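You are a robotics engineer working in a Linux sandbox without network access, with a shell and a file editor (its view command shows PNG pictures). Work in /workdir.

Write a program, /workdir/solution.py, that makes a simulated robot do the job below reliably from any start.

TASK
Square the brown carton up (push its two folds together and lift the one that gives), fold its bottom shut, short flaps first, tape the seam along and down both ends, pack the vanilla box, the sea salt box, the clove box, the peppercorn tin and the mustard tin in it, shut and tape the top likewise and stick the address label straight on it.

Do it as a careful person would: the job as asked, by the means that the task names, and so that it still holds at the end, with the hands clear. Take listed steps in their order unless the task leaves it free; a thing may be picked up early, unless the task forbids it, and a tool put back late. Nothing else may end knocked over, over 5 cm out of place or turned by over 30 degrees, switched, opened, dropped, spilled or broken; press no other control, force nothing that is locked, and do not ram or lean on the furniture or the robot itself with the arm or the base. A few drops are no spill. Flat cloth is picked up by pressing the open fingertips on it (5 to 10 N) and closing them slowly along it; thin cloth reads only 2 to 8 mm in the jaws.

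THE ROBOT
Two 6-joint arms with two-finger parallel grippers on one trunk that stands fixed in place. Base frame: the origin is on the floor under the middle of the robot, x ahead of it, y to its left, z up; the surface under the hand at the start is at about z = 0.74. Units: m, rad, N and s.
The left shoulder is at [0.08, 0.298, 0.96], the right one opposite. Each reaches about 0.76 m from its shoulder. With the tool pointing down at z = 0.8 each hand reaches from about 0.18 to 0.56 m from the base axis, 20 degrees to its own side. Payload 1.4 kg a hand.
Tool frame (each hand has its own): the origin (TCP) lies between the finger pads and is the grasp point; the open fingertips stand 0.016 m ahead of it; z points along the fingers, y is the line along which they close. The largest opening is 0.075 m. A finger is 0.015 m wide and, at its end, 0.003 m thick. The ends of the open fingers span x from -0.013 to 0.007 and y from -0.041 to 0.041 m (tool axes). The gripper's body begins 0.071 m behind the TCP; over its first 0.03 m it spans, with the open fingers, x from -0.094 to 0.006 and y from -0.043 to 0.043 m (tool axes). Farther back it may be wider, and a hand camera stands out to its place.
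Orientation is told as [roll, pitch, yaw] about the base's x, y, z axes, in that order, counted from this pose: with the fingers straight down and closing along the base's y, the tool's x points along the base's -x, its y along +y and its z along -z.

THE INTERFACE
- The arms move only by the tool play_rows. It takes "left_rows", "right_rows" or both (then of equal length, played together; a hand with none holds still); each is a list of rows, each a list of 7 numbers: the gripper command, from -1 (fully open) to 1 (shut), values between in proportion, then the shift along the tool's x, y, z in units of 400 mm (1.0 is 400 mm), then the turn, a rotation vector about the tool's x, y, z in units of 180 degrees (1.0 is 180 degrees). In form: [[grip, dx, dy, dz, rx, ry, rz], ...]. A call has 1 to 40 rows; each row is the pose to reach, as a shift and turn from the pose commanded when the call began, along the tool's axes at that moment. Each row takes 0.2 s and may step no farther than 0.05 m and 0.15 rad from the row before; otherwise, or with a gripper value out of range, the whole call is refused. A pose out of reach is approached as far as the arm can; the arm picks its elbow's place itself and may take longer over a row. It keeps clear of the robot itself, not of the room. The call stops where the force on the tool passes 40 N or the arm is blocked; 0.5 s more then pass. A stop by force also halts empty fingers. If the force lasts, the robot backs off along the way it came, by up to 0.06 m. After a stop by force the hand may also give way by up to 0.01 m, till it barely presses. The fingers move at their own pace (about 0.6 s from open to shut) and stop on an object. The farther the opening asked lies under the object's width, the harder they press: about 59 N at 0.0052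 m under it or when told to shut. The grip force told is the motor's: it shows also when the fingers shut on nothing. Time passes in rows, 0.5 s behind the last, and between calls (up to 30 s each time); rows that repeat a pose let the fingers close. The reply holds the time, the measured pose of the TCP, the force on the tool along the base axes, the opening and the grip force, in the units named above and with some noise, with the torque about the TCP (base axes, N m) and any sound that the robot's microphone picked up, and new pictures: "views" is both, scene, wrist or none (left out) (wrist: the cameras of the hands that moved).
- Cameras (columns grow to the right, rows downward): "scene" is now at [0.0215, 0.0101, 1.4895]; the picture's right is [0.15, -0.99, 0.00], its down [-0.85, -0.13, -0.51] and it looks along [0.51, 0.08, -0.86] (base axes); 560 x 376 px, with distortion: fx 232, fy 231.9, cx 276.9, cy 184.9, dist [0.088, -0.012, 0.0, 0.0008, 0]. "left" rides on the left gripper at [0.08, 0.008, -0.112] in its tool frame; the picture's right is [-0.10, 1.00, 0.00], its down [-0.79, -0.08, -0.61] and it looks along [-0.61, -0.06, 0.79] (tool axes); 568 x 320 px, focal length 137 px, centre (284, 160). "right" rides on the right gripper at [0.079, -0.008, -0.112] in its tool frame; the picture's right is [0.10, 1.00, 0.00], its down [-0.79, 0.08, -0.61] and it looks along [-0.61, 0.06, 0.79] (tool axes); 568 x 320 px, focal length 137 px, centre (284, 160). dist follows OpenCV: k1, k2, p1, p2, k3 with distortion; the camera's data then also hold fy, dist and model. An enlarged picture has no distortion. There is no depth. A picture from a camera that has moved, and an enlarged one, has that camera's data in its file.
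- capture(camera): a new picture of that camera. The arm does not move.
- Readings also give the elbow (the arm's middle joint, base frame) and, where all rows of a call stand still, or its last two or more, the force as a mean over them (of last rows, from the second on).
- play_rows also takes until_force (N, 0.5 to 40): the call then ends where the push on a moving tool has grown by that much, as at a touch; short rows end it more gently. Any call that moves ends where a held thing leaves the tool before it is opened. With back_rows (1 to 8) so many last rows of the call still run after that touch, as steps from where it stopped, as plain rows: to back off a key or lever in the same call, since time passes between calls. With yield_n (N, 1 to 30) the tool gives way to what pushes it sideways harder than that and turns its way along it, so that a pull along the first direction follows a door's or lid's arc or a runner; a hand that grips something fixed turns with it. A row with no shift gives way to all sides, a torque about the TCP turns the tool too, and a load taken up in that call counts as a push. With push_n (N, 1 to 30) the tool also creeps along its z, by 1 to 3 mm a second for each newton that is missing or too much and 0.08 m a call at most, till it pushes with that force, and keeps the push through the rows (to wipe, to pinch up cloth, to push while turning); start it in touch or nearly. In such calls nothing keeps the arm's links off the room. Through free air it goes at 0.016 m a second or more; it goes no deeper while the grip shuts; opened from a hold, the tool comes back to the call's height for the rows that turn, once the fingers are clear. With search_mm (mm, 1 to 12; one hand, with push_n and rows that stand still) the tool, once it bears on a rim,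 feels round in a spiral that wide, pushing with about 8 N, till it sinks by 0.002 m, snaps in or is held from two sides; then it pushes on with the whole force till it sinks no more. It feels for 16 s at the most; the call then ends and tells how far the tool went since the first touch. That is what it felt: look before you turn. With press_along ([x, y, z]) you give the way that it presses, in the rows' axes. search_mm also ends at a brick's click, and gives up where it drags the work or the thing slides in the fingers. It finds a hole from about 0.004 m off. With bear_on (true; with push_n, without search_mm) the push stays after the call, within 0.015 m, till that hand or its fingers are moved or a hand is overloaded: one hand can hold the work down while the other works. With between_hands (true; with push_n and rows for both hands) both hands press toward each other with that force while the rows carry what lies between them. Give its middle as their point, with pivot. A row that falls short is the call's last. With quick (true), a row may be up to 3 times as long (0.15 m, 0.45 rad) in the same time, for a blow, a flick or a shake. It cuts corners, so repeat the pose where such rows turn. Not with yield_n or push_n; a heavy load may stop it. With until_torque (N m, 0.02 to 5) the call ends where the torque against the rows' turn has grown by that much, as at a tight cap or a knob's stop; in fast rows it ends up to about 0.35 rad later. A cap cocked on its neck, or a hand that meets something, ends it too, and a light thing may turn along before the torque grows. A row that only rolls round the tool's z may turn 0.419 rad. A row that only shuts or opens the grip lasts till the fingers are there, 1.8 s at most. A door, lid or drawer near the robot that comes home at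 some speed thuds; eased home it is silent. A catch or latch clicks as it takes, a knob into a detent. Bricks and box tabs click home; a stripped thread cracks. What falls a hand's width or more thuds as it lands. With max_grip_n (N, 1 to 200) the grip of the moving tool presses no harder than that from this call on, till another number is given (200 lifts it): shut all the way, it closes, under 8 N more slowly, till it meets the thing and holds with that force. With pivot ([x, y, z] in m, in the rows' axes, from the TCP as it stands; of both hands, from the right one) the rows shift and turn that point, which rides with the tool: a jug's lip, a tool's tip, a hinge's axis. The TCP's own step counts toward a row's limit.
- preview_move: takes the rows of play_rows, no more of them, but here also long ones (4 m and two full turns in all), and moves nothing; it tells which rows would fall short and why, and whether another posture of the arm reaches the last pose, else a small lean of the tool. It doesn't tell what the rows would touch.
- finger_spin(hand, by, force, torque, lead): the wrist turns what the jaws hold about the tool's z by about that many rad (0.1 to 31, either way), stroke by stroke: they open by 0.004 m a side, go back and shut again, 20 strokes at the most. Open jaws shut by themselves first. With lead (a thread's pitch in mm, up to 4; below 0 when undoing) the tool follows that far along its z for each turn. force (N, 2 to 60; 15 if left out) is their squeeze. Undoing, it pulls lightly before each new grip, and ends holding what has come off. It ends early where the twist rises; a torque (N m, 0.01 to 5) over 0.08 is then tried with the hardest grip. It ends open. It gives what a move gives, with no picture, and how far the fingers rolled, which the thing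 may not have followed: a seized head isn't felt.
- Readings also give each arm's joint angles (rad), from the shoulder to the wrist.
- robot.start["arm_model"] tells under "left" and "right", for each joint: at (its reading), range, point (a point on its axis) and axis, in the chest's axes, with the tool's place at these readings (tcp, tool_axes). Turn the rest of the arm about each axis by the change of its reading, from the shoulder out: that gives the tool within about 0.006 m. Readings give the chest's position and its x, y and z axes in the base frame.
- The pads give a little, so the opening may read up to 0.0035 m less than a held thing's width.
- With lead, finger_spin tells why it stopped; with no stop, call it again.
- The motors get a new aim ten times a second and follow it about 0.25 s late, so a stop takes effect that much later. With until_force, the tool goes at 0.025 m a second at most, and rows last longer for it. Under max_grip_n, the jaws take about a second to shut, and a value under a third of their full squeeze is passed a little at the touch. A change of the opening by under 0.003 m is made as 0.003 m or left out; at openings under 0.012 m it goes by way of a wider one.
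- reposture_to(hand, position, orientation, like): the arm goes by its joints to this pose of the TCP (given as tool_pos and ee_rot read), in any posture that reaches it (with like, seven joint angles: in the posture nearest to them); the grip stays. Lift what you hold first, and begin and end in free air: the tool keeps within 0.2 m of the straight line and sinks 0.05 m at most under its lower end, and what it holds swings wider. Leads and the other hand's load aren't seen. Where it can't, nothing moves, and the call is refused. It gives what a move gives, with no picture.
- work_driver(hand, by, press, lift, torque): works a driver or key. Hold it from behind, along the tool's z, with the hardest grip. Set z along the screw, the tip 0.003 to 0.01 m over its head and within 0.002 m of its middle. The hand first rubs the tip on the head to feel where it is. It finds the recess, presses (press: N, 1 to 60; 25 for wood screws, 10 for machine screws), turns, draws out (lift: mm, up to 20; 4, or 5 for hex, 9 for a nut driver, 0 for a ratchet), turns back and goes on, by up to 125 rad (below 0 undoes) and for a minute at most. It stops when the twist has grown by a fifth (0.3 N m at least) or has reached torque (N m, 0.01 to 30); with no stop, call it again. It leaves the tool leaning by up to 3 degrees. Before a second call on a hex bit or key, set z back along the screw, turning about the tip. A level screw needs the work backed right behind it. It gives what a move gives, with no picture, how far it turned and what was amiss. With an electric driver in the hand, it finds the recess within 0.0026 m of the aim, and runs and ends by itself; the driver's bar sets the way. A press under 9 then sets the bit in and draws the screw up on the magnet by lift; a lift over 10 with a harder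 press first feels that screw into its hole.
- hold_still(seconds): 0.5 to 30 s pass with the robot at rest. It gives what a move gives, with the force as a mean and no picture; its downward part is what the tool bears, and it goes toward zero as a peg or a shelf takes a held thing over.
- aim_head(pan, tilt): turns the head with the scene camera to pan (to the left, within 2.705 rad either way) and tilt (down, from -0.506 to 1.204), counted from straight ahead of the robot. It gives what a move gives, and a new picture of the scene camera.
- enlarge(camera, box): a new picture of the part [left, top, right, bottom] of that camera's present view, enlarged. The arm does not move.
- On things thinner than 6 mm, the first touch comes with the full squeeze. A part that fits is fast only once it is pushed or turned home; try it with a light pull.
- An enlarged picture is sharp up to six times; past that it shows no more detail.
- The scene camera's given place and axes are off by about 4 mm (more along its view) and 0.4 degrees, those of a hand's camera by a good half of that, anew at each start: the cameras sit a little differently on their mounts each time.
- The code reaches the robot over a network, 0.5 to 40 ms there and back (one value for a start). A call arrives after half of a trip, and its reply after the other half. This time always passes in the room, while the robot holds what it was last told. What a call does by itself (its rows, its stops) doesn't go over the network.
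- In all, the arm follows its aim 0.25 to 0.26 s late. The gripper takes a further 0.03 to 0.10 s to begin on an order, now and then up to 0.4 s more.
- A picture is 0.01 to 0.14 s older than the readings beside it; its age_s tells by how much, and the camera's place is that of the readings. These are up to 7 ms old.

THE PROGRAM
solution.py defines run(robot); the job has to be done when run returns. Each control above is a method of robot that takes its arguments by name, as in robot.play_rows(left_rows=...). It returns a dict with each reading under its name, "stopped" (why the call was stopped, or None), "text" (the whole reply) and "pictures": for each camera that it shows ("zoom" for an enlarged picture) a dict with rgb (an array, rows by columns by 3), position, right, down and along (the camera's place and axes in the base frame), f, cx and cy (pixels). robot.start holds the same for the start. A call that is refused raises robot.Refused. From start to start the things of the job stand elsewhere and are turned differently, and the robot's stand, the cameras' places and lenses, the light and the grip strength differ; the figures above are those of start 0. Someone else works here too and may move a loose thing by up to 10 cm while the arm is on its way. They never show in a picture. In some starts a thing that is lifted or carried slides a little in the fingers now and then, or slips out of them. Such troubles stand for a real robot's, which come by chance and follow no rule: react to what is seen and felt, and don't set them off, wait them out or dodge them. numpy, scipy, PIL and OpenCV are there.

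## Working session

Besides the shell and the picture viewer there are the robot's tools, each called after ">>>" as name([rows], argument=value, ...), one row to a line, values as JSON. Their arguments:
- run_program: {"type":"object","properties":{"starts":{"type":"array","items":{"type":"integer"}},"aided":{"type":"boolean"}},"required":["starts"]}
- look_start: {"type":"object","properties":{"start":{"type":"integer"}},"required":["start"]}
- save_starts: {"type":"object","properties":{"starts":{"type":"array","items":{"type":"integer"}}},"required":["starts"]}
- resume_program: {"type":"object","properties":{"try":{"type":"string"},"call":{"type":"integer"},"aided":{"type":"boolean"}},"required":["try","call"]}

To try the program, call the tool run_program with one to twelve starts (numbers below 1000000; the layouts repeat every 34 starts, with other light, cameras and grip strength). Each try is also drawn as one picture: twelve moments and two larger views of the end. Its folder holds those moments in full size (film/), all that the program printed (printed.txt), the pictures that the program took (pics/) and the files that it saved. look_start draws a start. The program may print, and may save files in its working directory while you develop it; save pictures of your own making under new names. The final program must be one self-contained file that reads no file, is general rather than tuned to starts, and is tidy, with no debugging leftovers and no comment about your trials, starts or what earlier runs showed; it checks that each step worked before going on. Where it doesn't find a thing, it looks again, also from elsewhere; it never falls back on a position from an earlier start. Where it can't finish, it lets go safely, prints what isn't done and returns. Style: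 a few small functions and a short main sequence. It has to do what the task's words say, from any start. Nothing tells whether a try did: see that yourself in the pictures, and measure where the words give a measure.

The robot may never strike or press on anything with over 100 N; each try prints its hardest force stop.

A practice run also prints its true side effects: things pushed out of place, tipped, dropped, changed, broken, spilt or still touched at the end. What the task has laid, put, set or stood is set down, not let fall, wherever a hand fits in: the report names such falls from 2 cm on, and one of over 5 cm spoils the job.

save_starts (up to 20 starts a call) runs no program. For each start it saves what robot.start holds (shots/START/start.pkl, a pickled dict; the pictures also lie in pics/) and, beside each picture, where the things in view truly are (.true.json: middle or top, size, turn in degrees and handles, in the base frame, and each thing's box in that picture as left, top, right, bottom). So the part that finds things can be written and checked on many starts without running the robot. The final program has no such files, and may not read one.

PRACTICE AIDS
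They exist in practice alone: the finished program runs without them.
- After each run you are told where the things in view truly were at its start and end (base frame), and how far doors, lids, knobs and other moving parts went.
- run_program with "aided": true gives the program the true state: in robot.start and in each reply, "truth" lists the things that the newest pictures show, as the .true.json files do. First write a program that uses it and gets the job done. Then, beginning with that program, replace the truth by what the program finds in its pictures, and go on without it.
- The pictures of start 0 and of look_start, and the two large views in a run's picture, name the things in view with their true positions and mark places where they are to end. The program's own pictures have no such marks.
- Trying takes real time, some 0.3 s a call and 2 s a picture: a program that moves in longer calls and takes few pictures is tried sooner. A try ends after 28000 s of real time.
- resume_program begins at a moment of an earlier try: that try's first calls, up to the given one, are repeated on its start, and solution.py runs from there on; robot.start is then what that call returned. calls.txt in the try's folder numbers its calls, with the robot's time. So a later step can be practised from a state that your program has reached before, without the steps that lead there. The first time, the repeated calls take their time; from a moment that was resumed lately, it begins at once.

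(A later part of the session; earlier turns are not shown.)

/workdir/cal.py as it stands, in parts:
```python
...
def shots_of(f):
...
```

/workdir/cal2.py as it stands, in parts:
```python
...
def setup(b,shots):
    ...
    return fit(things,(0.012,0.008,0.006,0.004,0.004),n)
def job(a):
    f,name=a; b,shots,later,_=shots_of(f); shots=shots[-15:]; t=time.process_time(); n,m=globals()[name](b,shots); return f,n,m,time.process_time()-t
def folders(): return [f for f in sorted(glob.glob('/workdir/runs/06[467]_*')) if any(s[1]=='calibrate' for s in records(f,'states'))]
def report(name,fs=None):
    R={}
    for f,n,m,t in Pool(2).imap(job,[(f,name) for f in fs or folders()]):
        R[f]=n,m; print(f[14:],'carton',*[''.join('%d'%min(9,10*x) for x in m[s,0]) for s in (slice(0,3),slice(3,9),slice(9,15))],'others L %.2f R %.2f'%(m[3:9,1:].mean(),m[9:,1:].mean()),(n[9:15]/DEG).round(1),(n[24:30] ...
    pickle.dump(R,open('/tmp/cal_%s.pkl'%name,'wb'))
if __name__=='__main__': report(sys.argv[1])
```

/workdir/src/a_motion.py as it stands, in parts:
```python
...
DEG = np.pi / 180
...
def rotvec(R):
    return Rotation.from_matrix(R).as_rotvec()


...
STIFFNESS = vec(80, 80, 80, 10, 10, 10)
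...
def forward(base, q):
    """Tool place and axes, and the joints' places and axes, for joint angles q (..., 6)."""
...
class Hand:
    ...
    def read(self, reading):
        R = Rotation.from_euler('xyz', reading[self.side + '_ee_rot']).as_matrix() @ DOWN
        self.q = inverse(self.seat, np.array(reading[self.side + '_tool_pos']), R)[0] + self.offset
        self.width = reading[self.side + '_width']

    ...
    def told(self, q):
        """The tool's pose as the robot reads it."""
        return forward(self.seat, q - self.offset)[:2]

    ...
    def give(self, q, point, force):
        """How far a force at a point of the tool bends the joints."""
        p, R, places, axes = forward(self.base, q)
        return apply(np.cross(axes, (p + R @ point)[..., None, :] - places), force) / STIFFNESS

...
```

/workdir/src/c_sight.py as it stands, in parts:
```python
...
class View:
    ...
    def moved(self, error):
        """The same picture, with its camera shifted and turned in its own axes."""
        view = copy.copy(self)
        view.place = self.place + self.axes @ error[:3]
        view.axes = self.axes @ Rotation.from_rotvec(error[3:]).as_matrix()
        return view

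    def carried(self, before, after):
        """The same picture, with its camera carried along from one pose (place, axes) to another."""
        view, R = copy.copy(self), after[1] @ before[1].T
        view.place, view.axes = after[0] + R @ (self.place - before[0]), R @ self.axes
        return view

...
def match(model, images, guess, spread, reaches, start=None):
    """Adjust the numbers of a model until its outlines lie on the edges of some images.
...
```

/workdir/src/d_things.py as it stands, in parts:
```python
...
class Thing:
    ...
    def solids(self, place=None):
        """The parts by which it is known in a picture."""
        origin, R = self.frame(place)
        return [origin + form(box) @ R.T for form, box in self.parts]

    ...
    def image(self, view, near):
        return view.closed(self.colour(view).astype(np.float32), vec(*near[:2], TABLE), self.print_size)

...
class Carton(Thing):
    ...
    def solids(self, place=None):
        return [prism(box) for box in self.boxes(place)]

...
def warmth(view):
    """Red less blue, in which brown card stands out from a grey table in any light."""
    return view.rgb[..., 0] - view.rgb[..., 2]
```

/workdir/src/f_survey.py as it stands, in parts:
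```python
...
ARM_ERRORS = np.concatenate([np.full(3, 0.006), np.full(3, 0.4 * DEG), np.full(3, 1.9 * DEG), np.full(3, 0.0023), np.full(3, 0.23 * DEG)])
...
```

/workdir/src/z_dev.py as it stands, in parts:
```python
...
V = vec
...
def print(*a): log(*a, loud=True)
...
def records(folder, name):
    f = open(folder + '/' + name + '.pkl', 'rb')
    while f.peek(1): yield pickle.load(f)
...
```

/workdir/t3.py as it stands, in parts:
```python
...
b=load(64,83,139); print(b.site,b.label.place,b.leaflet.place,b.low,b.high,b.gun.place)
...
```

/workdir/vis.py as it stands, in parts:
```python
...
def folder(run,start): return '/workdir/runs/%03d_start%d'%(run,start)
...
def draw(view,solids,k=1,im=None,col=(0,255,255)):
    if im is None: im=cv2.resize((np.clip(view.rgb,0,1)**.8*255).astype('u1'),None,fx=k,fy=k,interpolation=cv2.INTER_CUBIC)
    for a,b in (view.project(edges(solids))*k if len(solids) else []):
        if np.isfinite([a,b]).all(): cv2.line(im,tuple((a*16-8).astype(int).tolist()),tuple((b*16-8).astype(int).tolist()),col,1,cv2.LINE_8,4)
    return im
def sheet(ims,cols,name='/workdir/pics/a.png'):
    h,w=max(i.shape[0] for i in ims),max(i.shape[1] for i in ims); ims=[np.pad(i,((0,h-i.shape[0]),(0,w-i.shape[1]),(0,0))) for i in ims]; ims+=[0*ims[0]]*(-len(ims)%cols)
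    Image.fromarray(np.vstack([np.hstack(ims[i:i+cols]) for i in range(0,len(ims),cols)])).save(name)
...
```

```bash
cd /workdir && python - <<'EOF'
s=open('cal2.py').read()
s=s.replace("def job(a):",'''root=lambda v:np.sqrt(np.maximum(warmth(v),0.01))
def gen(img1,r1,img2,r2):
    def f(b,shots):
        things,guess,spread,fit,views=setup(b,shots); I=dict(w=warmth,r=root,h=lambda v:b.carton.image(v,b.carton.place))
        n,m=fit(things[:1],r1,guess,img=I[img1]); n[39:].reshape(-1,3)[:,:2]+=(n-guess)[36:38]
        return fit(things,r2,n,img=I[img2])
    return f
R1=(0.04,0.025,0.016,0.01); R2=(0.012,0.008,0.006,0.004,0.004); R1L=(0.04,0.04,0.025,0.025,0.016,0.016,0.01,0.01)
wlong=gen('w',R1L,'w',R2); hue=gen('h',R1,'w',R2); hueroot=gen('h',R1,'r',R2); huelong=gen('h',R1L,'r',R2)
def job(a):''').replace("report(sys.argv[1])","[(print(n),report(n,[folder(67,k) for k in (149,155,157,160,169,159)] if sys.argv[1]=='hard' else None)) for n in sys.argv[2:]]")
open('cal2.py','w').write(s)
EOF
time python cal2.py hard wlong hue hueroot huelong
```

```text
wlong
067_start149 carton 868 347587 799899 others L 0.32 R 0.57 [ 1.3 -1.2  0.3 -2.8  2.8 -1.2] [-0.5 -0.1 -0.7  1.9 -0.2 -3. ] 11s
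067_start155 carton 797 976688 786777 others L 0.40 R 0.65 [ 0.3  0.  -1.6 -1.7  1.3 -1.3] [-0.3  0.4 -1.1  0.8 -1.1 -0.8] 10s
067_start157 carton 877 888599 588888 others L 0.42 R 0.54 [-0.5 -0.1 -0.6 -1.7 -0.5 -3.1] [-0.  -0.2 -0.5  3.1 -0.2 -1.2] 12s
067_start160 carton 999 974889 875868 others L 0.51 R 0.65 [-0.1  0.6 -0.   4.7 -0.2 -0.5] [ 0.5  0.9 -1.6  3.   1.2 -1.6] 12s
067_start169 carton 999 857678 987799 others L 0.48 R 0.53 [-0.1  0.6 -0.6 -2.2 -1.3  3.7] [ 0.2 -0.   0.6 -1.7  2.4 -0.5] 11s
067_start159 carton 999 998999 995859 others L 0.49 R 0.45 [-0.1  0.8 -0.4  0.1 -0.3  0.3] [-0.4  0.8  0.2  4.8 -1.2 -0.1] 11s
hue
067_start149 carton 868 357486 799899 others L 0.30 R 0.57 [ 1.2 -0.9  0.2 -2.7  2.8 -1.4] [-0.4 -0.  -0.7  1.9 -0.2 -3. ] 8s
067_start155 carton 797 976688 786777 others L 0.40 R 0.65 [ 0.2  0.  -1.6 -1.7  1.3 -1.3] [-0.3  0.4 -1.1  0.8 -1.1 -0.8] 8s
067_start157 carton 878 898599 588888 others L 0.42 R 0.54 [-0.5 -0.2 -0.6 -1.7 -0.5 -3.1] [-0.  -0.2 -0.6  3.1 -0.2 -1.2] 9s
067_start160 carton 999 984889 875868 others L 0.51 R 0.65 [-0.1  0.5  0.   4.7 -0.2 -0.5] [ 0.5  0.9 -1.7  3.   1.2 -1.6] 8s
067_start169 carton 999 857678 987899 others L 0.48 R 0.53 [-0.1  0.6 -0.6 -2.2 -1.3  3.7] [ 0.2 -0.   0.6 -1.7  2.4 -0.5] 8s
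067_start159 carton 999 998999 995859 others L 0.49 R 0.45 [-0.1  0.8 -0.4  0.1 -0.3  0.4] [-0.4  0.8  0.2  4.8 -1.2 -0.1] 8s
hueroot
067_start149 carton 959 245486 799999 others L 0.27 R 0.55 [ 1.2 -1.3 -0.1 -2.   2.9 -1.3] [-0.3  0.  -1.3  2.6 -0.2 -2.8] 8s
067_start155 carton 999 965679 997779 others L 0.38 R 0.64 [ 0.1 -0.1 -1.6 -1.4  1.3 -1.4] [-0.1  0.4 -1.3  1.1 -1.  -0.7] 8s
067_start157 carton 998 988698 699999 others L 0.41 R 0.55 [-0.5 -0.2 -0.9 -1.4 -0.5 -3.1] [ 0.  -0.1 -0.9  3.4 -0.2 -1.2] 9s
067_start160 carton 999 687978 798799 others L 0.49 R 0.58 [-0.2  1.1 -0.3  4.8 -0.1 -0.7] [ 0.5  0.4 -2.1  4.   1.  -1.5] 9s
067_start169 carton 999 977888 777489 others L 0.47 R 0.51 [-0.2  0.6 -1.  -1.8 -1.4  3.7] [ 0.2 -0.2  0.7 -1.6  2.4 -0.5] 9s
067_start159 carton 999 999999 998879 others L 0.49 R 0.44 [-0.1  1.  -0.5  0.2 -0.2  0.3] [-0.4  0.7  0.5  4.6 -1.2 -0. ] 9s
huelong
067_start149 carton 959 245486 799898 others L 0.27 R 0.55 [ 1.2 -1.2 -0.2 -1.9  2.9 -1.4] [-0.3  0.  -1.2  2.5 -0.2 -2.8] 12s
067_start155 carton 999 965679 997779 others L 0.38 R 0.64 [ 0.1 -0.1 -1.6 -1.4  1.3 -1.4] [-0.1  0.4 -1.3  1.2 -1.  -0.7] 12s
067_start157 carton 998 989698 699999 others L 0.41 R 0.55 [-0.5 -0.1 -0.9 -1.4 -0.5 -3.1] [ 0.  -0.1 -0.9  3.4 -0.2 -1.2] 12s
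067_start160 carton 999 687978 798799 others L 0.49 R 0.58 [-0.1  1.1 -0.3  4.9 -0.1 -0.7] [ 0.5  0.4 -2.2  4.   1.  -1.5] 12s
067_start169 carton 999 977888 777589 others L 0.47 R 0.51 [-0.1  0.6 -1.  -1.8 -1.4  3.7] [ 0.2 -0.2  0.7 -1.6  2.4 -0.5] 11s
067_start159 carton 999 999999 998879 others L 0.49 R 0.44 [-0.1  1.  -0.5  0.2 -0.2  0.3] [-0.4  0.7  0.5  4.7 -1.2 -0. ] 11s
real	2m9.510s
user	4m10.061s
sys	0m1.784s
```

```bash
cd /workdir && cat > cal3.py <<'EOF'
from cal2 import *
np.set_printoptions(precision=1,suppress=True,linewidth=200)
f=folder(int(sys.argv[1]),int(sys.argv[2])); b,shots,later,a=shots_of(f); shots=shots[-15:]
things=a.things(a.leaflet)
S=list(records(f,'states')); k=next(i for i,s in enumerate(S) if s[1]=='calibrate'); truth=pickle.loads(S[k+1][2])['truth']
for hand,q,v in shots[3:]:
    h=getattr(a,hand.side); mk=lambda n:v.carried(hand.told(q),forward(h.seat,q+n)[:2])
    w=mk(h.offset); images=[warmth(w) if t is a.carton else t.image(w,t.place) for t in things]
    model=lambda n:[(mk(n),t.solids()) for t in things]
    n,m=match(model,images,np.zeros(6),V(.01,.01,.01,.06,.06,.06),(0.04,0.03,.02,0.012,.008,.006,.004,.004),h.offset)
    p,R=forward(h.seat,q)[:2]; p2,R2=forward(h.seat,q+n)[:2]
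    print(hand.side,q.round(2).tolist(),m,'dq',n/DEG,'dp',(p2-p)*1e3,'dR tool',rotvec(R.T@R2)/DEG)
EOF
python cal3.py 67 149; grep -n "sight\|calibrated" runs/067_start149/log.txt | head -20; sed -n 1,20p runs/067_start149/moves.txt | cut -c1-170
```

```text
left [-1.04, 0.07, 1.66, 0.66, -0.26, -1.95] [1.  0.4 0.5 0.4 0.  0.4 0.9 0. ] dq [-0.8 -1.1 -0.3 -2.   2.5 -3.4] dp [ -8.9 -11.2  19.4] dR tool [ 1.9  4.2 -3.6]
left [-0.27, -0.2, 2.75, -0.37, 0.65, -1.95] [0.9 0.7 0.3 0.  0.  0.8 0.  0. ] dq [ 1.9 -1.7  0.5 -1.9  4.9 -0.9] dp [-3.5  2.7 18.1] dR tool [1.7 4.2 0.4]
left [-0.56, 0.94, 0.66, 1.38, 0.27, -0.78] [0.9 0.6 0.4 0.6 0.9 0.9 0.8 0.8] dq [ 0.1 -1.4 -0.3 -3.6  2.8 -2.7] dp [  9.4 -15.1  19.1] dR tool [ 5.6 -1.6 -1.2]
left [-0.7, -0.15, 2.04, 0.62, -0.62, 0.13] [0.9 0.8 0.4 1.  0.9 1.  0.  0.9] dq [-0.2 -1.9 -0.2 -0.6  2.8 -3. ] dp [ -2.2 -10.4   7.5] dR tool [ 2.6 -2.7 -4.4]
left [-0.45, 0.74, 0.85, 0.88, 0.4, 1.81] [0.8 0.7 1.  0.  0.  1.  0.  0.3] dq [-0.3 -1.  -0.5 -1.   1.4 -1.7] dp [-2.  -7.1 16.3] dR tool [-2.5 -1.1 -0.4]
left [-1.06, -0.11, 2.67, -0.4, -0.69, 1.84] [1.  0.  0.6 0.7 0.8 1.  0.5 0.8] dq [-1.6 -2.5  1.3 -1.7  0.4 -3.2] dp [-8.3 -4.3  8.3] dR tool [-3.2 -1.  -4.5]
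right [-0.01, 0.04, 2.06, 0.73, -0.51, -1.95] [0.9 0.  0.5 0.4 0.2 1.  1.  0.9] dq [ 0.3  0.5  0.3 -0.6  0.1 -1.8] dp [ 1.7  2.1 -3.1] dR tool [-0.3 -0.1 -2. ]
right [0.88, 0.93, 0.81, 1.26, 0.41, -1.89] [1.  0.4 0.9 0.7 1.  0.9 0.2 0. ] dq [-0.6  0.5 -0.3  0.3 -0.4 -3.2] dp [ 3.4 -1.5 -3.4] dR tool [-0.5 -0.6 -2.9]
right [0.8, -0.42, 2.76, -0.01, 0.47, -0.93] [1.  0.  0.6 0.6 0.8 0.9 0.5 0.8] dq [-0.3  1.4 -0.4 -0.3 -0.5 -3.3] dp [ 3.3  1.  -1.1] dR tool [-0.7  0.1 -3.4]
right [0.09, 0.57, 1.37, 1.25, -0.88, -0.17] [0.9 0.  0.4 0.9 0.9 1.  0.9 0.9] dq [ 0.4  0.4 -0.2 -0.9 -0.  -2. ] dp [ 2.7  2.  -3.3] dR tool [ 0.  -0.1 -2.8]
right [0.9, 0.71, 0.97, 0.99, 0.32, 1.66] [1.  0.7 0.3 0.9 1.  0.9 0.  0.8] dq [-0.   0.8 -0.4  0.3  0.9 -3.2] dp [ 0.9 -3.1 -6.8] dR tool [ 0.6 -0.9 -3.4]
right [-0.28, -0.57, 2.8, 0.2, -0.98, 1.75] [0.9 0.  0.  0.6 1.  1.  0.8 0.9] dq [ 2.   0.6  0.5 -2.5  1.6  0.1] dp [ 1.8  4.9 -3.9] dR tool [ 0.3 -0.4 -1.9]
8: #37 75s calibrated cart [ 0.481  0.021 -0.616] tape(-3,3,1) addr(-4,0,-1) vani(4,0,-0) sea (4,-1,-1) clov(2,-2,-1) pepp(2,2,0) must(4,0,0) [ 1.3 -1.1  0.3 -2.8  2.8 -1.2] [-0.5 -0.1 -0.8  1.9 -0.3 -3. ]
12:    #40 97s sight True must(16,-5,0) met0.74
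19:    #50 124s sight True clov(8,-10,1) met0.38
26:    #60 147s sight True pepp(13,-13,0) met0.95
151:    #291 847s sight True tape(2,1,-1) met0.74
155:   #299 860s sight True tape(3,1,-1) met0.70
173:    #308 876s sight True tape(-2,-3,-1) met0.75
227:   #400 1093s sight True vani(13,-5,-0) met0.86
236:   #416 1134s sight True sea (9,-3,0) met0.96
249:   #432 1166s sight True sea (-0,-5,-0) met0.91
258:   #448 1201s sight True clov(12,-17,-0) met0.98
267:   #464 1242s sight True pepp(13,-6,0) met0.93
281:   #495 1327s sight False pepp(6,-0,0) met0.95
293:   #509 1354s sight True pepp(13,-16,0) met0.93
305:   #524 1385s sight True pepp(11,-7,0) met0.92
314:   #540 1430s sight True must(13,-13,0) met0.92
326:   #557 1464s sight True must(13,-8,0) met0.44
338:   #575 1504s sight True must(8,-1,0) met0.43
350:   #591 1540s sight True must(16,-10,0) met0.46
362:   #609 1579s sight False must(5,3,0) met0.46
#1 3s 12 rows L[0.308 0.245 0.956] e[0 0 0] w75 R[ 0.249 -0.45   1.102] e[-1  0  2] w75 F[1 0 0] F[0 1 1] TRUE[0.48  0.02  0.819] y-0.1 up+y tilt0 sh178.0 bot 0,0,0,? top
#2 6s 10 rows L[0.247 0.45  1.096] e[-3  0 -4] w75 R[ 0.249 -0.45   1.102] e[-1  0  2] w75 F[ 2 -1 -1] F[1 0 1] 
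#12 23s 18 rows L[ 0.299 -0.104  1.077] e[-2  1 -3] w75 R[ 0.249 -0.45   1.101] e[-1  0  1] w75 F[-3  4 -3] F[1 0 1] TRUE[0.48  0.02  0.819] y0.1 up+y tilt0 sh178.0 bot 0
#14 26s 10 rows L[0.326 0.088 0.958] e[2 1 2] w75 R[ 0.249 -0.45   1.101] e[-1  0  1] w75 F[ 2 -1 -1] F[1 0 1] TRUE[0.48  0.02  0.819] y-0.0 up+y tilt0 sh178.0 bot 0,0,0,
#16 30s 18 rows L[ 0.433 -0.021  0.943] e[-3  0  1] w75 R[ 0.249 -0.45   1.101] e[-1  0  1] w75 F[-1  1  1] F[0 0 0] TRUE[0.48  0.02  0.819] y-0.0 up+y tilt0 sh178.0 bot 
#18 33s 12 rows L[0.369 0.174 1.009] e[-2  0 -4] w75 R[ 0.249 -0.45   1.101] e[-1  0  1] w75 F[ 2 -2  1] F[1 0 1] TRUE[0.48  0.02  0.819] y-0.1 up+y tilt0 sh178.0 bot 0,0
#20 37s 16 rows L[0.594 0.017 1.028] e[0 3 3] w75 R[ 0.249 -0.45   1.101] e[-1  0  0] w75 F[-4  2 -1] F[0 0 1] TRUE[0.48  0.02  0.819] y0.1 up+y tilt0 sh178.0 bot 0,0,?,?
#22 40s 16 rows L[0.34  0.083 0.961] e[-1 -2  3] w75 R[ 0.249 -0.45   1.101] e[-1  0  0] w75 F[ 2 -3 -1] F[1 0 2] TRUE[0.48  0.02  0.819] y-0.0 up+y tilt0 sh178.0 bot 0,0
#24 46s 25 rows L[0.248 0.452 1.1  ] e[-2  2  0] w75 R[ 0.249 -0.45   1.1  ] e[-1  0  0] w75 F[ 0 -1 -4] F[0 0 1] 
#25 51s 21 rows L[0.249 0.452 1.1  ] e[-1  2  0] w75 R[ 0.421 -0.259  0.929] e[-1  1  0] w75 F[ 0 -1 -1] F[0 0 2] TRUE[0.48  0.02  0.819] y0.1 up+y tilt0 sh178.0 bot 0,0,
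#27 54s 12 rows L[0.248 0.452 1.1  ] e[-2  2  0] w75 R[0.476 0.036 0.927] e[-3  2  0] w75 F[ 1  0 -1] F[-4 -7 -1] TRUE[0.48  0.02  0.819] y-0.0 up+y tilt0 sh178.0 bot 0,0
#29 58s 18 rows L[0.249 0.452 1.101] e[-1  2  0] w75 R[ 0.319 -0.188  0.912] e[1 1 1] w75 F[ 1  0 -1] F[2 3 0] TRUE[0.48  0.02  0.819] y0.1 up+y tilt0 sh178.0 bot 0,0,0,?
#31 63s 18 rows L[0.248 0.452 1.101] e[-2  2  1] w75 R[ 0.408 -0.145  0.966] e[ 0 -1 -1] w75 F[ 1  0 -1] F[-4  0  0] TRUE[0.48  0.02  0.819] y-0.0 up+y tilt0 sh178.0 bot 
#33 66s 16 rows L[0.248 0.452 1.101] e[-2  2  1] w75 R[0.416 0.128 0.977] e[-3  0  0] w75 F[ 0  0 -1] F[-4 -6 -3] TRUE[0.48  0.02  0.819] y-0.1 up+y tilt0 sh178.0 bot 0,0
#35 70s 16 rows L[0.249 0.452 1.101] e[-2  2  1] w75 R[ 0.297 -0.2    0.987] e[ 1 -1  0] w75 F[ 0  0 -1] F[3 0 1] TRUE[0.48  0.02  0.819] y0.1 up+y tilt0 sh178.0 bot 0,0,
#37 75s 18 rows L[0.249 0.452 1.101] e[-2  2  1] w75 R[ 0.251 -0.451  1.097] e[ 1 -1 -3] w75 F[ 0 -1 -2] F[ 1  1 -4] 
#38 96s 12 rows L[0.402 0.178 0.842] e[-2 -1  0] w75 R[ 0.25  -0.445  1.093] e[ 1 -1 -2] w75 F[-2  0  0] F[ 1  0 -1] TRUE[0.48  0.02  0.819] y-0.0 up+y tilt0 sh178.0 bot 
#39 97s 2 rows L[0.404 0.178 0.842] e[ 0 -1  0] w75 R[ 0.25  -0.445  1.093] e[ 1 -1 -2] w75 F[-3  0  0] F[0 0 0] TRUE[0.48  0.02  0.819] y-0.0 up+y tilt0 sh178.0 bot 0,0,
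#41 99s 6 rows L[0.417 0.174 0.773] e[ 2 -1  1] w75 R[ 0.25  -0.445  1.093] e[ 1 -1 -1] w75 F[0 0 2] F[ 0  0 -1] TRUE[0.48  0.02  0.819] y-0.0 up+y tilt0 sh178.0 bot 0,0,
#42 103s 6 rows L[0.416 0.174 0.772] e[1 0 0] w52 R[ 0.25  -0.445  1.093] e[ 1 -1 -1] w75 F[-1  1  2] F[ 0  0 -2] TRUE[0.48  0.02  0.819] y-0.0 up+y tilt0 sh178.0 bot 0,0
```

```bash
cd /workdir && cat > cal4.py <<'EOF'
from cal2 import *
np.set_printoptions(precision=1,suppress=True,linewidth=200)
f=folder(int(sys.argv[1]),int(sys.argv[2])); side=sys.argv[3]; b,shots,later,a=shots_of(f); shots=[s for s in shots[-12:] if s[0].side==side]
things=a.things(a.leaflet); hand=shots[0][0]
def cam(q,v,n):
    p,R=forward(np.zeros(3),q+n[3:9]+n[18]*hand.give(q,V(0,0,-.1),-5*Z))[:2]; B=Rotation.from_rotvec(n[15:18]).as_matrix()
    w=v.carried(hand.told(q),(hand.seat+n[:3]+B@p,B@R)).moved(n[9:15]); w.focal=w.focal*(1+n[19]); w.lens=V(n[20],0,0,0,0); return w
model=lambda n:[(cam(q,v,n),t.solids()) for _,q,v in shots for t in things]
images=[warmth(v) if t is a.carton else t.image(v,t.place) for _,q,v in shots for t in things]
base=np.concatenate([ARM_ERRORS,np.full(6,1e-7)])
def run(name,idx,val):
    s=base.copy(); s[idx]=val
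    n,m=match(model,images,np.zeros(21),s,(0.04,0.03,.02,0.012,.008,.006,.004,.004)); m=m.reshape(6,-1)
    print('%-8s'%name,m[:,0],'%.2f'%m[:,1:].mean(),'shift',n[:3]*1e3,'q',n[3:9]/DEG,'cam',n[9:12]*1e3,n[12:15]/DEG,'tilt',n[15:18]/DEG,'flex %.2f f %.3f k %.3f'%tuple(n[18:]))
    return n
run('as is',[],0); run('loose q',[3,4,5,6,7,8],.05); run('shift',[0,1,2],.03); run('campos',[9,10,11],.02); run('camrot',[12,13,14],.05); run('tilt',[15,16],.03); run('flex',[18],1); run('focal',[19],.05); run('lens',[19,20],.05)
EOF
python cal4.py 67 149 left; python cal4.py 67 149 right; cat runs/067_start149/pics/*left*.json | head -c 700; ls runs/067_start149/pics | head -30
```

```text
as is    [0.3 0.5 0.8 0.5 0.8 0.8] 0.32 shift [-7.5 -8.   1.2] q [ 1.4 -1.5  0.3 -2.8  2.8 -1. ] cam [-4.2  1.5  2.1] [-0.3 -0.7 -0.4] tilt [-0. -0.  0.] flex 0.00 f 0.000 k 0.000
loose q  [0.4 0.5 0.9 0.8 0.6 0.9] 0.37 shift [-13.2  -8.5  -5.3] q [ 1.9 -3.   1.3 -3.6  3.  -0.4] cam [-2.5 -0.7  2.4] [-0.3 -0.4 -0.3] tilt [-0. -0.  0.] flex 0.00 f 0.000 k -0.000
shift    [0.3 0.5 0.8 0.5 0.8 0.8] 0.32 shift [-8.1 -8.2  1.5] q [ 1.5 -1.5  0.3 -2.8  2.8 -1. ] cam [-4.2  1.4  2.4] [-0.3 -0.6 -0.4] tilt [-0. -0.  0.] flex 0.00 f 0.000 k 0.000
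campos   [0.4 0.5 0.7 0.5 0.8 0.7] 0.31 shift [-7.4 -7.8  1.5] q [ 1.4 -1.4  0.3 -2.8  2.9 -0.9] cam [-5.1  1.8  1.8] [-0.3 -0.5 -0.4] tilt [-0. -0.  0.] flex 0.00 f 0.000 k -0.000
camrot   [0.3 0.5 0.9 0.4 0.8 0.7] 0.32 shift [-6.2 -9.   1.9] q [ 1.3 -1.5  0.4 -2.8  2.7 -1.8] cam [-1.5  1.4  1.3] [-0.4 -1.2  0. ] tilt [-0. -0.  0.] flex 0.00 f 0.000 k 0.000
tilt     [0.2 0.5 0.9 0.6 0.9 0.8] 0.33 shift [ -7.   -5.8 -18.8] q [ 1.1 -0.5 -0.2 -2.1  2.9 -1.5] cam [-4.2  4.9 -1.6] [-0.  -0.6 -0.4] tilt [-0.7 -2.4  0. ] flex 0.00 f 0.000 k -0.000
flex     [0.4 0.9 0.3 0.9 1.  1. ] 0.40 shift [-13.1   6.3   1.4] q [ 0.1 -1.6  0.5 -5.7  2.4 -1.3] cam [-1.7 -0.5  1.2] [ 0.8 -0.1 -0. ] tilt [-0. -0.  0.] flex 0.49 f 0.000 k -0.000
focal    [0.3 0.5 0.7 0.6 0.9 0.8] 0.32 shift [-11.6  -7.1   1.3] q [ 1.7 -1.9  0.5 -3.   2.9 -0.7] cam [-4.5  0.5  3.3] [-0.3 -0.6 -0.3] tilt [-0. -0.  0.] flex 0.00 f 0.006 k 0.000
lens     [0.4 0.7 0.6 0.8 0.5 1. ] 0.35 shift [-7.1 -5.1 -2.7] q [ 1.6 -2.3  2.4 -5.3  3.5 -0.8] cam [-0.7  3.1 -3.7] [ 0.1 -0.1 -0.1] tilt [-0. -0.  0.] flex 0.00 f 0.005 k -0.005
as is    [0.7 1.  1.  0.9 1.  1. ] 0.57 shift [ 5.5  5.4 -6.1] q [-0.5 -0.1 -0.8  1.9 -0.2 -3. ] cam [1.1 2.1 1.4] [ 0.1 -0.2 -0.2] tilt [-0. -0. -0.] flex 0.00 f -0.000 k 0.000
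loose q  [0.8 1.  0.9 0.9 1.  1. ] 0.57 shift [ 4.9  6.  -7. ] q [-0.6 -0.1 -1.   2.1 -0.2 -3.1] cam [1.2 2.2 1.4] [ 0.2 -0.2 -0.2] tilt [ 0. -0. -0.] flex 0.00 f -0.000 k 0.000
shift    [0.8 1.  0.9 0.9 1.  1. ] 0.57 shift [ 5.6  5.4 -6.3] q [-0.5 -0.1 -0.8  2.  -0.2 -3. ] cam [1.1 2.1 1.3] [ 0.1 -0.2 -0.2] tilt [-0. -0. -0.] flex 0.00 f -0.000 k 0.000
campos   [0.7 1.  0.9 0.9 1.  1. ] 0.57 shift [ 5.5  5.4 -6. ] q [-0.5 -0.1 -0.8  1.9 -0.2 -3.1] cam [1.1 2.2 1.4] [ 0.1 -0.2 -0.2] tilt [-0. -0. -0.] flex 0.00 f -0.000 k 0.000
camrot   [0.7 1.  0.9 0.9 1.  1. ] 0.57 shift [ 5.4  5.5 -6.2] q [-0.5 -0.1 -0.8  2.  -0.2 -2.1] cam [-0.8  2.1  1.4] [ 0.2  0.4 -1. ] tilt [-0. -0. -0.] flex 0.00 f -0.000 k 0.000
tilt     [0.7 1.  0.9 0.9 1.  1. ] 0.57 shift [ 5.8  4.9 -6.5] q [-0.4 -0.  -0.7  1.9 -0.2 -3. ] cam [1.1 2.1 1.3] [ 0.1 -0.2 -0.2] tilt [ 0.  -0.1 -0. ] flex 0.00 f -0.000 k 0.000
flex     [0.8 1.  0.9 0.9 1.  1. ] 0.58 shift [ 5.4  4.5 -3.4] q [-0.4 -0.3 -0.5  1.5 -0.2 -2.9] cam [0.7 0.2 1.9] [ 0.1 -0.1 -0.1] tilt [ 0. -0. -0.] flex 0.09 f -0.000 k 0.000
focal    [0.8 1.  0.9 0.9 1.  1. ] 0.58 shift [ 5.6  5.2 -6.4] q [-0.5 -0.1 -0.8  2.  -0.2 -3. ] cam [1.1 2.  2.2] [ 0.1 -0.2 -0.2] tilt [-0. -0. -0.] flex 0.00 f -0.004 k 0.000
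lens     [0.8 1.  0.9 0.9 1.  1. ] 0.58 shift [ 5.7  5.2 -6.3] q [-0.5 -0.1 -0.8  2.  -0.2 -3. ] cam [1.1 2.1 1.4] [ 0.1 -0.2 -0.2] tilt [-0. -0. -0.] flex 0.00 f -0.003 k 0.002
{"position": [0.2283, 0.252, 1.0694], "right": [0.1008, 0.9949, 0.0059], "down": [0.7913, -0.0838, 0.6057], "along": [0.6031, -0.0563, -0.7957], "f": 137.3, "cx": 284.0, "cy": 160.0, "age_s": 0.027}{"position": [0.1872, -0.1167, 1.1569], "right": [-0.5588, 0.4312, -0.7084], "down": [0.1496, 0.8926, 0.4253], "along": [0.8157, 0.1317, -0.5633], "f": 137.3, "cx": 284.0, "cy": 160.0, "age_s": 0.048}{"position": [0.2321, 0.1195, 1.0536], "right": [-0.7206, -0.0251, -0.6929], "down": [0.1179, 0.9804, -0.1581], "along": [0.6832, -0.1957, -0.7035], "f": 137.3, "cx": 284.0, "cy": 160.0, "age_s": 0.038}{"position": [0.3532, 0.0062, 1.0519], "right": [-0.1012, 0.9453, -0.31], "down": [0.7884, 0.2663, 0000_left.json
000_left.png
000_right.json
000_right.png
000_scene.json
000_scene.png
004_scene.json
004_scene.png
005_zoom.json
005_zoom.png
007_zoom.json
007_zoom.png
008_zoom.json
008_zoom.png
009_zoom.json
009_zoom.png
010_zoom.json
010_zoom.png
012_zoom.json
012_zoom.png
013_zoom.json
013_zoom.png
016_left.json
016_left.png
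019_left.json
019_left.png
021_left.json
021_left.png
024_left.json
024_left.png
```

```bash
cd /workdir && cat > cal5.py <<'EOF'
from cal2 import *
np.set_printoptions(precision=1,suppress=True,linewidth=200)
f=folder(int(sys.argv[1]),int(sys.argv[2])); side=sys.argv[3]; b,shots,later,a=shots_of(f); shots=[s for s in shots[-12:] if s[0].side==side]
things=a.things(a.leaflet); hand=shots[0][0]
def cam(k,q,v,n):
    return v.carried(hand.told(q),forward(hand.seat+n[:3],q+n[3:9]+n[15:].reshape(6,6)[k])[:2]).moved(n[9:15])
model=lambda n:[(w,t.solids()) for k,(_,q,v) in enumerate(shots) for w in [cam(k,q,v,n)] for t in things]
images=[warmth(v) if t is a.carton else t.image(v,t.place) for _,q,v in shots for t in things]
for _,q,v in shots: print(q.round(2).tolist(),'gravity',(hand.give(q,V(-.02,0,-.1),-5*Z)*STIFFNESS).round(2).tolist())
def run(js,show=0):
    s=np.full((6,6),1e-7); s[:,js]=1.5*DEG
    n,m=match(model,images,np.zeros(51),np.concatenate([ARM_ERRORS,s.ravel()]),(0.04,0.03,.02,0.012,.008,.006,.004,.004)); m=m.reshape(6,-1)
    print(js,m[:,0],'%.2f'%m[:,1:].mean(),'shift',n[:3]*1e3,'q',n[3:9]/DEG,*[(n[15:].reshape(6,6)[:,j]+n[3+j])/DEG for j in js])
for js in ([0],[1],[2],[3],[4],[5],[3,4],[3,5],[3,4,5]): run(js)
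EOF
python cal5.py 67 149 left; python cal5.py 67 169 left | tail -15
```

```text
[-1.04, 0.07, 1.66, 0.66, -0.26, -1.95] gravity [0.0, 1.87, 1.78, 0.52, -0.02, 0.08]
[-0.27, -0.2, 2.75, -0.37, 0.65, -1.95] gravity [0.0, 1.16, 1.42, 0.49, -0.17, 0.08]
[-0.56, 0.94, 0.66, 1.38, 0.27, -0.78] gravity [0.0, 2.32, 1.26, 0.03, -0.17, 0.04]
[-0.7, -0.15, 2.04, 0.62, -0.62, 0.13] gravity [0.0, 1.33, 1.53, 0.27, 0.17, -0.07]
[-0.45, 0.74, 0.85, 0.88, 0.4, 1.81] gravity [0.0, 2.59, 1.7, 0.47, -0.02, -0.08]
[-1.06, -0.11, 2.67, -0.4, -0.69, 1.84] gravity [0.0, 1.25, 1.39, 0.47, 0.17, -0.08]
[0] [0.6 0.9 0.6 0.8 0.7 0.7] 0.37 shift [-5.  -7.2  2.6] q [ 0.5 -1.3  0.8 -3.   4.1 -0.7] [0.3 1.3 2.  2.5 1.9 2.2]
[1] [0.7 1.  0.8 0.7 0.9 1. ] 0.43 shift [-8.2  3.5  7.2] q [ 0.1  0.2  1.9 -6.6  2.5 -2.1] [ 0.9  0.  -1.6  0.5  3.6  0.3]
[2] [0.9 1.  0.9 0.9 1.  1. ] 0.53 shift [-7.7  4.4  3.9] q [ 0.   0.2  0.2 -5.1  2.5 -2.3] [ 0.9  0.4 -1.5  0.9  1.9  0.9]
[3] [0.9 1.  0.9 0.9 0.8 1. ] 0.48 shift [-3.9  2.  -1.5] q [-0.  -0.8  0.3 -3.4  2.5 -2.5] [-3.6 -4.  -5.8 -3.4 -2.8 -3. ]
[4] [0.9 0.9 0.5 0.7 0.9 0.8] 0.34 shift [-10.5   4.3   1.8] q [ 0.9 -0.3 -0.2 -3.3  2.9 -1.4] [5.  4.1 1.5 3.2 2.9 2.8]
[5] [0.5 0.6 0.4 0.8 0.8 0.8] 0.37 shift [-11.1  -4.3  -6. ] q [ 1.7 -2.5  0.4 -2.7  3.2 -1.2] [-3.8 -2.  -0.4 -0.8 -1.  -0.3]
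[3, 4] [1.  1.  0.9 0.9 0.8 1. ] 0.51 shift [-8.8  1.9 -0.2] q [ 0.5 -1.   0.1 -3.1  2.6 -2. ] [-3.  -3.2 -5.1 -3.1 -2.9 -3.2] [3.9 3.1 2.6 2.7 2.6 2.5]
[3, 5] [0.9 1.  0.9 0.9 0.8 1. ] 0.49 shift [-1.5  2.9 -0.7] q [-0.4 -0.9  0.4 -3.3  2.2 -2.4] [-3.4 -3.9 -5.7 -3.2 -2.7 -3. ] [-3.3 -2.1 -3.  -2.7 -2.4 -2.7]
[3, 4, 5] [1.  1.  0.9 0.9 0.8 1. ] 0.51 shift [-6.6  3.6  1.9] q [-0.  -1.   0.2 -3.1  2.3 -2.1] [-3.1 -3.4 -5.2 -2.7 -2.9 -3. ] [3.6 2.7 2.5 2.5 2.  2.1] [-2.3 -2.  -2.6 -2.6 -1.9 -2.3]
[-0.47, 0.48, 1.54, 1.09, 0.58, -1.9] gravity [0.0, 1.9, 1.29, 0.06, -0.28, -0.02]
[-0.94, -0.59, 2.57, 0.31, -0.12, -0.45] gravity [0.0, 0.97, 1.71, 0.46, -0.01, 0.03]
[-0.74, 0.4, 1.19, 1.37, 0.21, 0.05] gravity [0.0, 1.76, 1.24, 0.01, -0.06, 0.02]
[-0.17, 0.05, 2.31, -0.06, 0.76, 1.06] gravity [0.0, 1.61, 1.55, 0.47, -0.1, -0.05]
[-0.33, 0.81, 0.58, 1.33, 0.56, 1.81] gravity [0.0, 2.43, 1.47, 0.32, -0.07, -0.06]
[-0.94, -0.58, 2.51, 0.88, -0.4, 1.96] gravity [0.0, 0.78, 1.5, 0.25, 0.22, -0.02]
[0] [0.8 0.6 0.7 0.7 0.7 0.9] 0.49 shift [-6.6 -2.  -1.5] q [-0.1  0.6 -0.6 -2.2 -1.3  3.6] [-0.3 -0.2 -0.2 -0.1 -0.1 -0.2]
[1] [0.8 0.6 0.7 0.6 0.7 0.9] 0.49 shift [-7.4 -3.7 -0.1] q [ 0.1  0.1 -0.2 -2.3 -1.2  3.9] [0.6 0.5 0.5 0.4 0.6 0.2]
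[2] [0.8 0.6 0.7 0.6 0.7 0.9] 0.48 shift [-7.3 -3.5  0.5] q [ 0.2  0.4  0.  -2.5 -1.1  4. ] [ 0.2  0.1  0.  -0.   0.3 -0.1]
[3] [0.8 0.6 0.7 0.6 0.7 0.9] 0.48 shift [-7.5 -2.7  1.6] q [ 0.1  0.6  0.1 -2.5 -1.1  3.9] [-2.6 -2.8 -2.8 -2.9 -2.5 -3. ]
[4] [0.8 0.6 0.7 0.6 0.7 0.9] 0.49 shift [-6.6 -2.3 -3.5] q [-0.2  0.5 -0.8 -1.9 -1.1  3.7] [-1.1 -1.2 -1.1 -1.  -1.5 -1.4]
[5] [0.8 0.6 0.7 0.6 0.7 0.9] 0.48 shift [-7.3 -2.5 -2. ] q [-0.2  0.6 -0.5 -2.3 -1.3  3.3] [3.8 3.9 3.6 3.6 3.6 3.7]
[3, 4] [0.8 0.6 0.8 0.6 0.7 0.9] 0.48 shift [-7.4 -3.2 -0.8] q [ 0.2  0.5 -0.1 -2.2 -0.9  4. ] [-2.5 -2.5 -2.4 -2.4 -2.2 -2.7] [-0.9 -0.8 -0.9 -0.9 -1.2 -1.3]
[3, 5] [0.8 0.6 0.8 0.7 0.7 0.9] 0.48 shift [-6.1 -3.2 -0.2] q [ 0.   0.5  0.2 -2.5 -1.1  3.4] [-2.5 -2.8 -2.8 -3.1 -2.6 -2.9] [4.1 4.  3.6 3.5 3.8 3.9]
[3, 4, 5] [0.8 0.6 0.8 0.7 0.7 0.9] 0.48 shift [-5.7 -3.3 -2.4] q [-0.   0.5 -0.  -2.4 -1.   3.4] [-2.2 -2.8 -2.7 -2.9 -2.4 -2.7] [-1.2 -1.2 -1.1 -0.7 -1.  -1.1] [4.1 4.  3.5 3.6 3.7 3.8]
```

```bash
cd /workdir && cat > cal6.py <<'EOF'
from cal2 import *
np.set_printoptions(precision=1,suppress=True,linewidth=200)
def one(f):
    b,allshots,later,a=shots_of(f); things=a.things(a.leaflet); out=[]
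    for side in ('left','right'):
        shots=[s for s in allshots[-12:] if s[0].side==side]; hand=shots[0][0]
        cam=lambda k,q,v,n: v.carried(hand.told(q),forward(hand.seat+n[:3],q+n[3:9]+np.append(np.zeros(3),n[15:].reshape(6,3)[k]))[:2]).moved(n[9:15])
        model=lambda n:[(w,t.solids()) for k,(_,q,v) in enumerate(shots) for w in [cam(k,q,v,n)] for t in things]
        images=[warmth(v) if t is a.carton else t.image(v,t.place) for _,q,v in shots for t in things]
        n,m=match(model,images,np.zeros(33),np.concatenate([ARM_ERRORS,np.full(18,1*DEG)]),(0.03,.02,0.012,.008,.006,.004))
        d=n[15:].reshape(6,3)/DEG; out.append((f,side,np.array([s[1] for s in shots]),d-np.median(d,0),n[:15],m.reshape(6,-1)))
    return out
if __name__=='__main__':
    fs=[f for f in folders() if '064' not in f or f[-2:] in ('00','74','76','79','80','85')]
    R=sum(Pool(2).map(one,fs),[]); pickle.dump(R,open('/tmp/cal6.pkl','wb'))
    for f,side,q,d,n,m in R:
        if np.abs(d).max()>.7: print(f[14:],side,'pitch',(q[:,1:4].sum(1)/DEG).round(0),'j4',d[:,0],'j5',d[:,1],'j6',d[:,2])
EOF
time python cal6.py
```

```text
064_start79 right pitch [175. 180. 152. 181. 186. 172.] j4 [-0.  -0.3  0.  -0.6  0.4  0.4] j5 [-0.1  0.1  0.3 -0.2  0.1 -0.1] j6 [ 0.2  0.  -0.  -0.1  0.8 -0.3]
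064_start80 left pitch [179. 126. 138. 170. 156. 161.] j4 [-0.1  0.5 -0.  -0.   0.7  0. ] j5 [-0.2  0.1 -0.1 -0.2  0.1  0.1] j6 [-0.1  0.4  0.  -0.4  0.3 -0. ]
066_start105 left pitch [126. 177. 172. 174. 120. 164.] j4 [-0.2 -0.3  1.9 -0.2  0.2  0.5] j5 [-0.5 -0.1 -0.6  0.1  0.4  0.2] j6 [-0.2  0.1  0.8 -0.2  0.2 -0.1]
066_start70 left pitch [137. 128. 170. 156. 119. 170.] j4 [ 0.6 -0.3  0.2  0.1 -0.1 -0.1] j5 [ 0.   0.2 -0.7 -0.8  0.2 -0. ] j6 [ 0.4 -0.1 -0.3  0.1  0.4 -0.1]
066_start83 right pitch [151. 169. 176. 168. 170. 135.] j4 [-0.  -0.4  0.8  0.   0.2 -0. ] j5 [-0.   0.6 -0.1 -0.2  0.1  0. ] j6 [ 0.1  0.1 -0.9 -0.   0.  -0.2]
066_start84 right pitch [169. 151. 179. 139. 183. 135.] j4 [ 0.3  0.7 -0.6 -0.4 -0.1  0.1] j5 [ 0.1 -0.   0.  -0.2 -0.3  0.2] j6 [ 0.2 -0.  -0.2  0.2  0.  -0.3]
066_start88 left pitch [135. 187. 190. 142. 185. 143.] j4 [-0.1  0.6  0.   0.2 -0.  -0.1] j5 [ 0.3 -0.2  0.2 -0.3 -0.4  0.4] j6 [-0.8 -0.5  0.3  0.2 -0.2  0.2]
066_start94 right pitch [175. 181. 127. 186. 184. 135.] j4 [-0.1  0.1  0.4 -0.4 -0.3  0.5] j5 [-0.7  0.3 -0.1 -0.6  0.6  0.1] j6 [ 0.   0.1 -0.4 -0.1 -0.   0.2]
066_start95 left pitch [163. 138. 169. 173. 168. 141.] j4 [-0.2 -0.  -0.1  0.4  0.3  0. ] j5 [-0.1  0.   0.  -0.3  0.1 -0. ] j6 [-0.1  0.6 -0.3  1.2  0.1 -0.3]
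067_start140 right pitch [125. 168. 165. 176. 149. 129.] j4 [-0.1 -0.1 -0.7  0.1  0.4  0.1] j5 [ 0.   0.  -0.   0.5 -0.1 -0. ] j6 [ 0.2  0.1 -0.7 -0.4 -0.   0. ]
067_start149 left pitch [137. 125. 170. 144. 141. 124.] j4 [ 3.7 -1.  -2.3  0.2  0.2 -0.2] j5 [-2.5  0.8 -0.1  0.8 -0.1  0.1] j6 [ 0.1 -0.  -0.  -0.5  0.4  0. ]
067_start154 left pitch [157. 136. 153. 202. 167. 130.] j4 [ 0.4  0.4  0.  -0.7 -0.  -0. ] j5 [ 0.  -0.  -0.  -0.2  0.7  0.8] j6 [ 0.1  0.1 -0.1 -0.  -0.3  0. ]
067_start159 right pitch [137. 172. 123. 174. 157. 170.] j4 [-0.2  0.4 -0.2 -0.2  0.2  0.2] j5 [ 0.3  0.3 -0.7 -0.3  0.3 -0.6] j6 [-0.5  0.2  0.  -0.   0.1 -0.1]
067_start165 right pitch [162. 176. 125. 188. 153. 148.] j4 [-0.4 -0.5  0.8 -0.4  0.4  0.7] j5 [ 0.  -0.4 -0.   0.8 -0.6  0.2] j6 [ 0.1  0.3 -2.1 -0.1  0.9 -0.2]
067_start167 right pitch [153. 166. 176. 138. 148. 161.] j4 [ 0.2 -0.1  0.2 -0.8  0.1 -0.5] j5 [ 0.3 -0.2  0.2 -0.2 -0.2  0.2] j6 [-0.   0.1 -0.3  0.1  0.  -0.4]
067_start169 right pitch [150. 170. 127. 170. 168. 170.] j4 [-0.   0.4  0.4 -0.3 -0.4  0. ] j5 [-0.2  0.2 -0.6  0.2  0.3 -0.2] j6 [ 0.   0.1 -0.2 -0.  -0.7  0. ]
real	2m6.655s
user	3m43.397s
sys	0m3.682s
```

```bash
cd /workdir && cat > cal7.py <<'EOF'
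from cal2 import *
np.set_printoptions(precision=1,suppress=True,linewidth=200)
f=folder(67,149); side='left'; b,shots,later,a=shots_of(f); shots=[s for s in shots[-12:] if s[0].side==side]
things=a.things(a.leaflet); hand=shots[0][0]
cam=lambda q,v,n: v.carried(hand.told(q),forward(hand.seat+n[:3],q+n[3:9])[:2]).moved(n[9:15])
for drop in range(6):
    use=[s for k,s in enumerate(shots) if k!=drop]
    model=lambda n:[(w,t.solids()) for _,q,v in use for w in [cam(q,v,n)] for t in things]
    images=[warmth(v) if t is a.carton else t.image(v,t.place) for _,q,v in use for t in things]
    n0=np.zeros(15); n0[6:9]=V(-4.5,2.5,-2.2)*DEG
    n,m=match(model,images,np.zeros(15),ARM_ERRORS,(0.03,.02,0.012,.008,.006,.004,.004),n0); m=m.reshape(5,-1)
    print(drop,m[:,0],'%.2f'%m[:,1:].mean(),'shift',n[:3]*1e3,'q',n[3:9]/DEG,'cam',n[9:12]*1e3,n[12:15]/DEG)
    if drop==2: N=n
sheet([draw(cam(q,v,N),[s for t in things for s in t.solids()[:12]]) for _,q,v in shots],3)
EOF
python cal7.py; grep "^#1[5-8] " runs/067_start149/replies.txt | cut -c1-700
```

```text
0 [0.5 0.9 0.5 0.8 0.8] 0.37 shift [-8.7 -8.2  1. ] q [ 1.6 -1.7  0.4 -2.7  2.8 -0.9] cam [-4.   0.9  3.4] [-0.4 -0.7 -0.4]
1 [0.3 0.9 0.4 0.9 0.8] 0.37 shift [-15.3  -6.7   3.7] q [ 1.9 -1.4  0.1 -3.1  3.  -0.5] cam [-5.8  0.1  6.5] [-0.4 -0.5 -0.2]
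2 [1.  1.  0.9 1.  1. ] 0.48 shift [-8.1 11.5  1.1] q [-0.7  0.6 -1.  -3.4  2.1 -2.9] cam [-0.9 -1.1 -4.2] [ 0.2 -0.2 -0.2]
3 [0.4 0.5 0.9 0.8 0.7] 0.34 shift [-0.9 -7.5  4.3] q [ 0.8 -0.6  0.2 -3.   2.5 -1.7] cam [-2.5  3.  -2.8] [-0.4 -0.9 -0.6]
4 [0.5 1.  0.9 0.8 1. ] 0.45 shift [ -8.3 -10.2   0.3] q [ 1.8 -2.6  3.4 -6.   3.4 -0.6] cam [ 0.5  1.2 -4.3] [-0.2 -0.1 -0.1]
5 [0.3 0.5 0.9 0.5 0.9] 0.32 shift [-3.9 -7.3 -4.9] q [ 1.1 -2.1  0.7 -2.8  2.7 -1.5] cam [-4.8  3.4 -0.1] [-0.2 -0.6 -0.4]
#15 capture taken
#16 play_rows clock: 29.9 | left_tool_pos: [0.433, -0.0212, 0.9428] | left_ee_rot: [-0.312, 0.065, 0.189] | left_wrist_force: [-1.4, 1.3, 0.8] | left_torque: [0.0, 0.01, 0.02] | left_width: 0.075 | left_finger_force: 0.0 | left_joint angles: [0.56, 0.937, 0.0, 0.656, 1.377, 1.302, 0.782] | left_elbow: [0.2571, 0.176, 1.1161] | right_tool_pos: [0.2488, -0.4499, 1.1007] | right_ee_rot: [0.0, -0.791, -0.53] | right_wrist_force: [0.5, -0.1, 0.1] | right_torque: [0.01, -0.02, -0.05] | right_width: 0.075 | right_finger_force: 0.0 | right_joint angles: [-0.749, -0.559, 0.0, 1.883, 1.038, 1.415, -0.155] | right_elbow: [-0.0281, -0.2179, 1.184] | left joints allow a turn about the tool's z of: [0.524
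#17 capture taken
#18 play_rows clock: 32.9 | left_tool_pos: [0.3689, 0.1742, 1.0088] | left_ee_rot: [0.693, -0.55, -0.82] | left_wrist_force: [1.9, -2.0, 0.7] | left_torque: [-0.04, 0.06, -0.04] | left_width: 0.075 | left_finger_force: 0.0 | left_joint angles: [0.696, -0.15, 0.0, 2.04, 0.621, 2.194, -0.129] | left_elbow: [0.045, 0.3122, 1.2208] | right_tool_pos: [0.2488, -0.4498, 1.1006] | right_ee_rot: [0.0, -0.791, -0.529] | right_wrist_force: [0.9, 0.1, 1.2] | right_torque: [0.01, 0.04, -0.02] | right_width: 0.075 | right_finger_force: 0.0 | right_joint angles: [-0.749, -0.559, 0.0, 1.883, 1.038, 1.415, -0.155] | right_elbow: [-0.0281, -0.2179, 1.184] | left joints allow a turn about the tool's z of: [1.9
```

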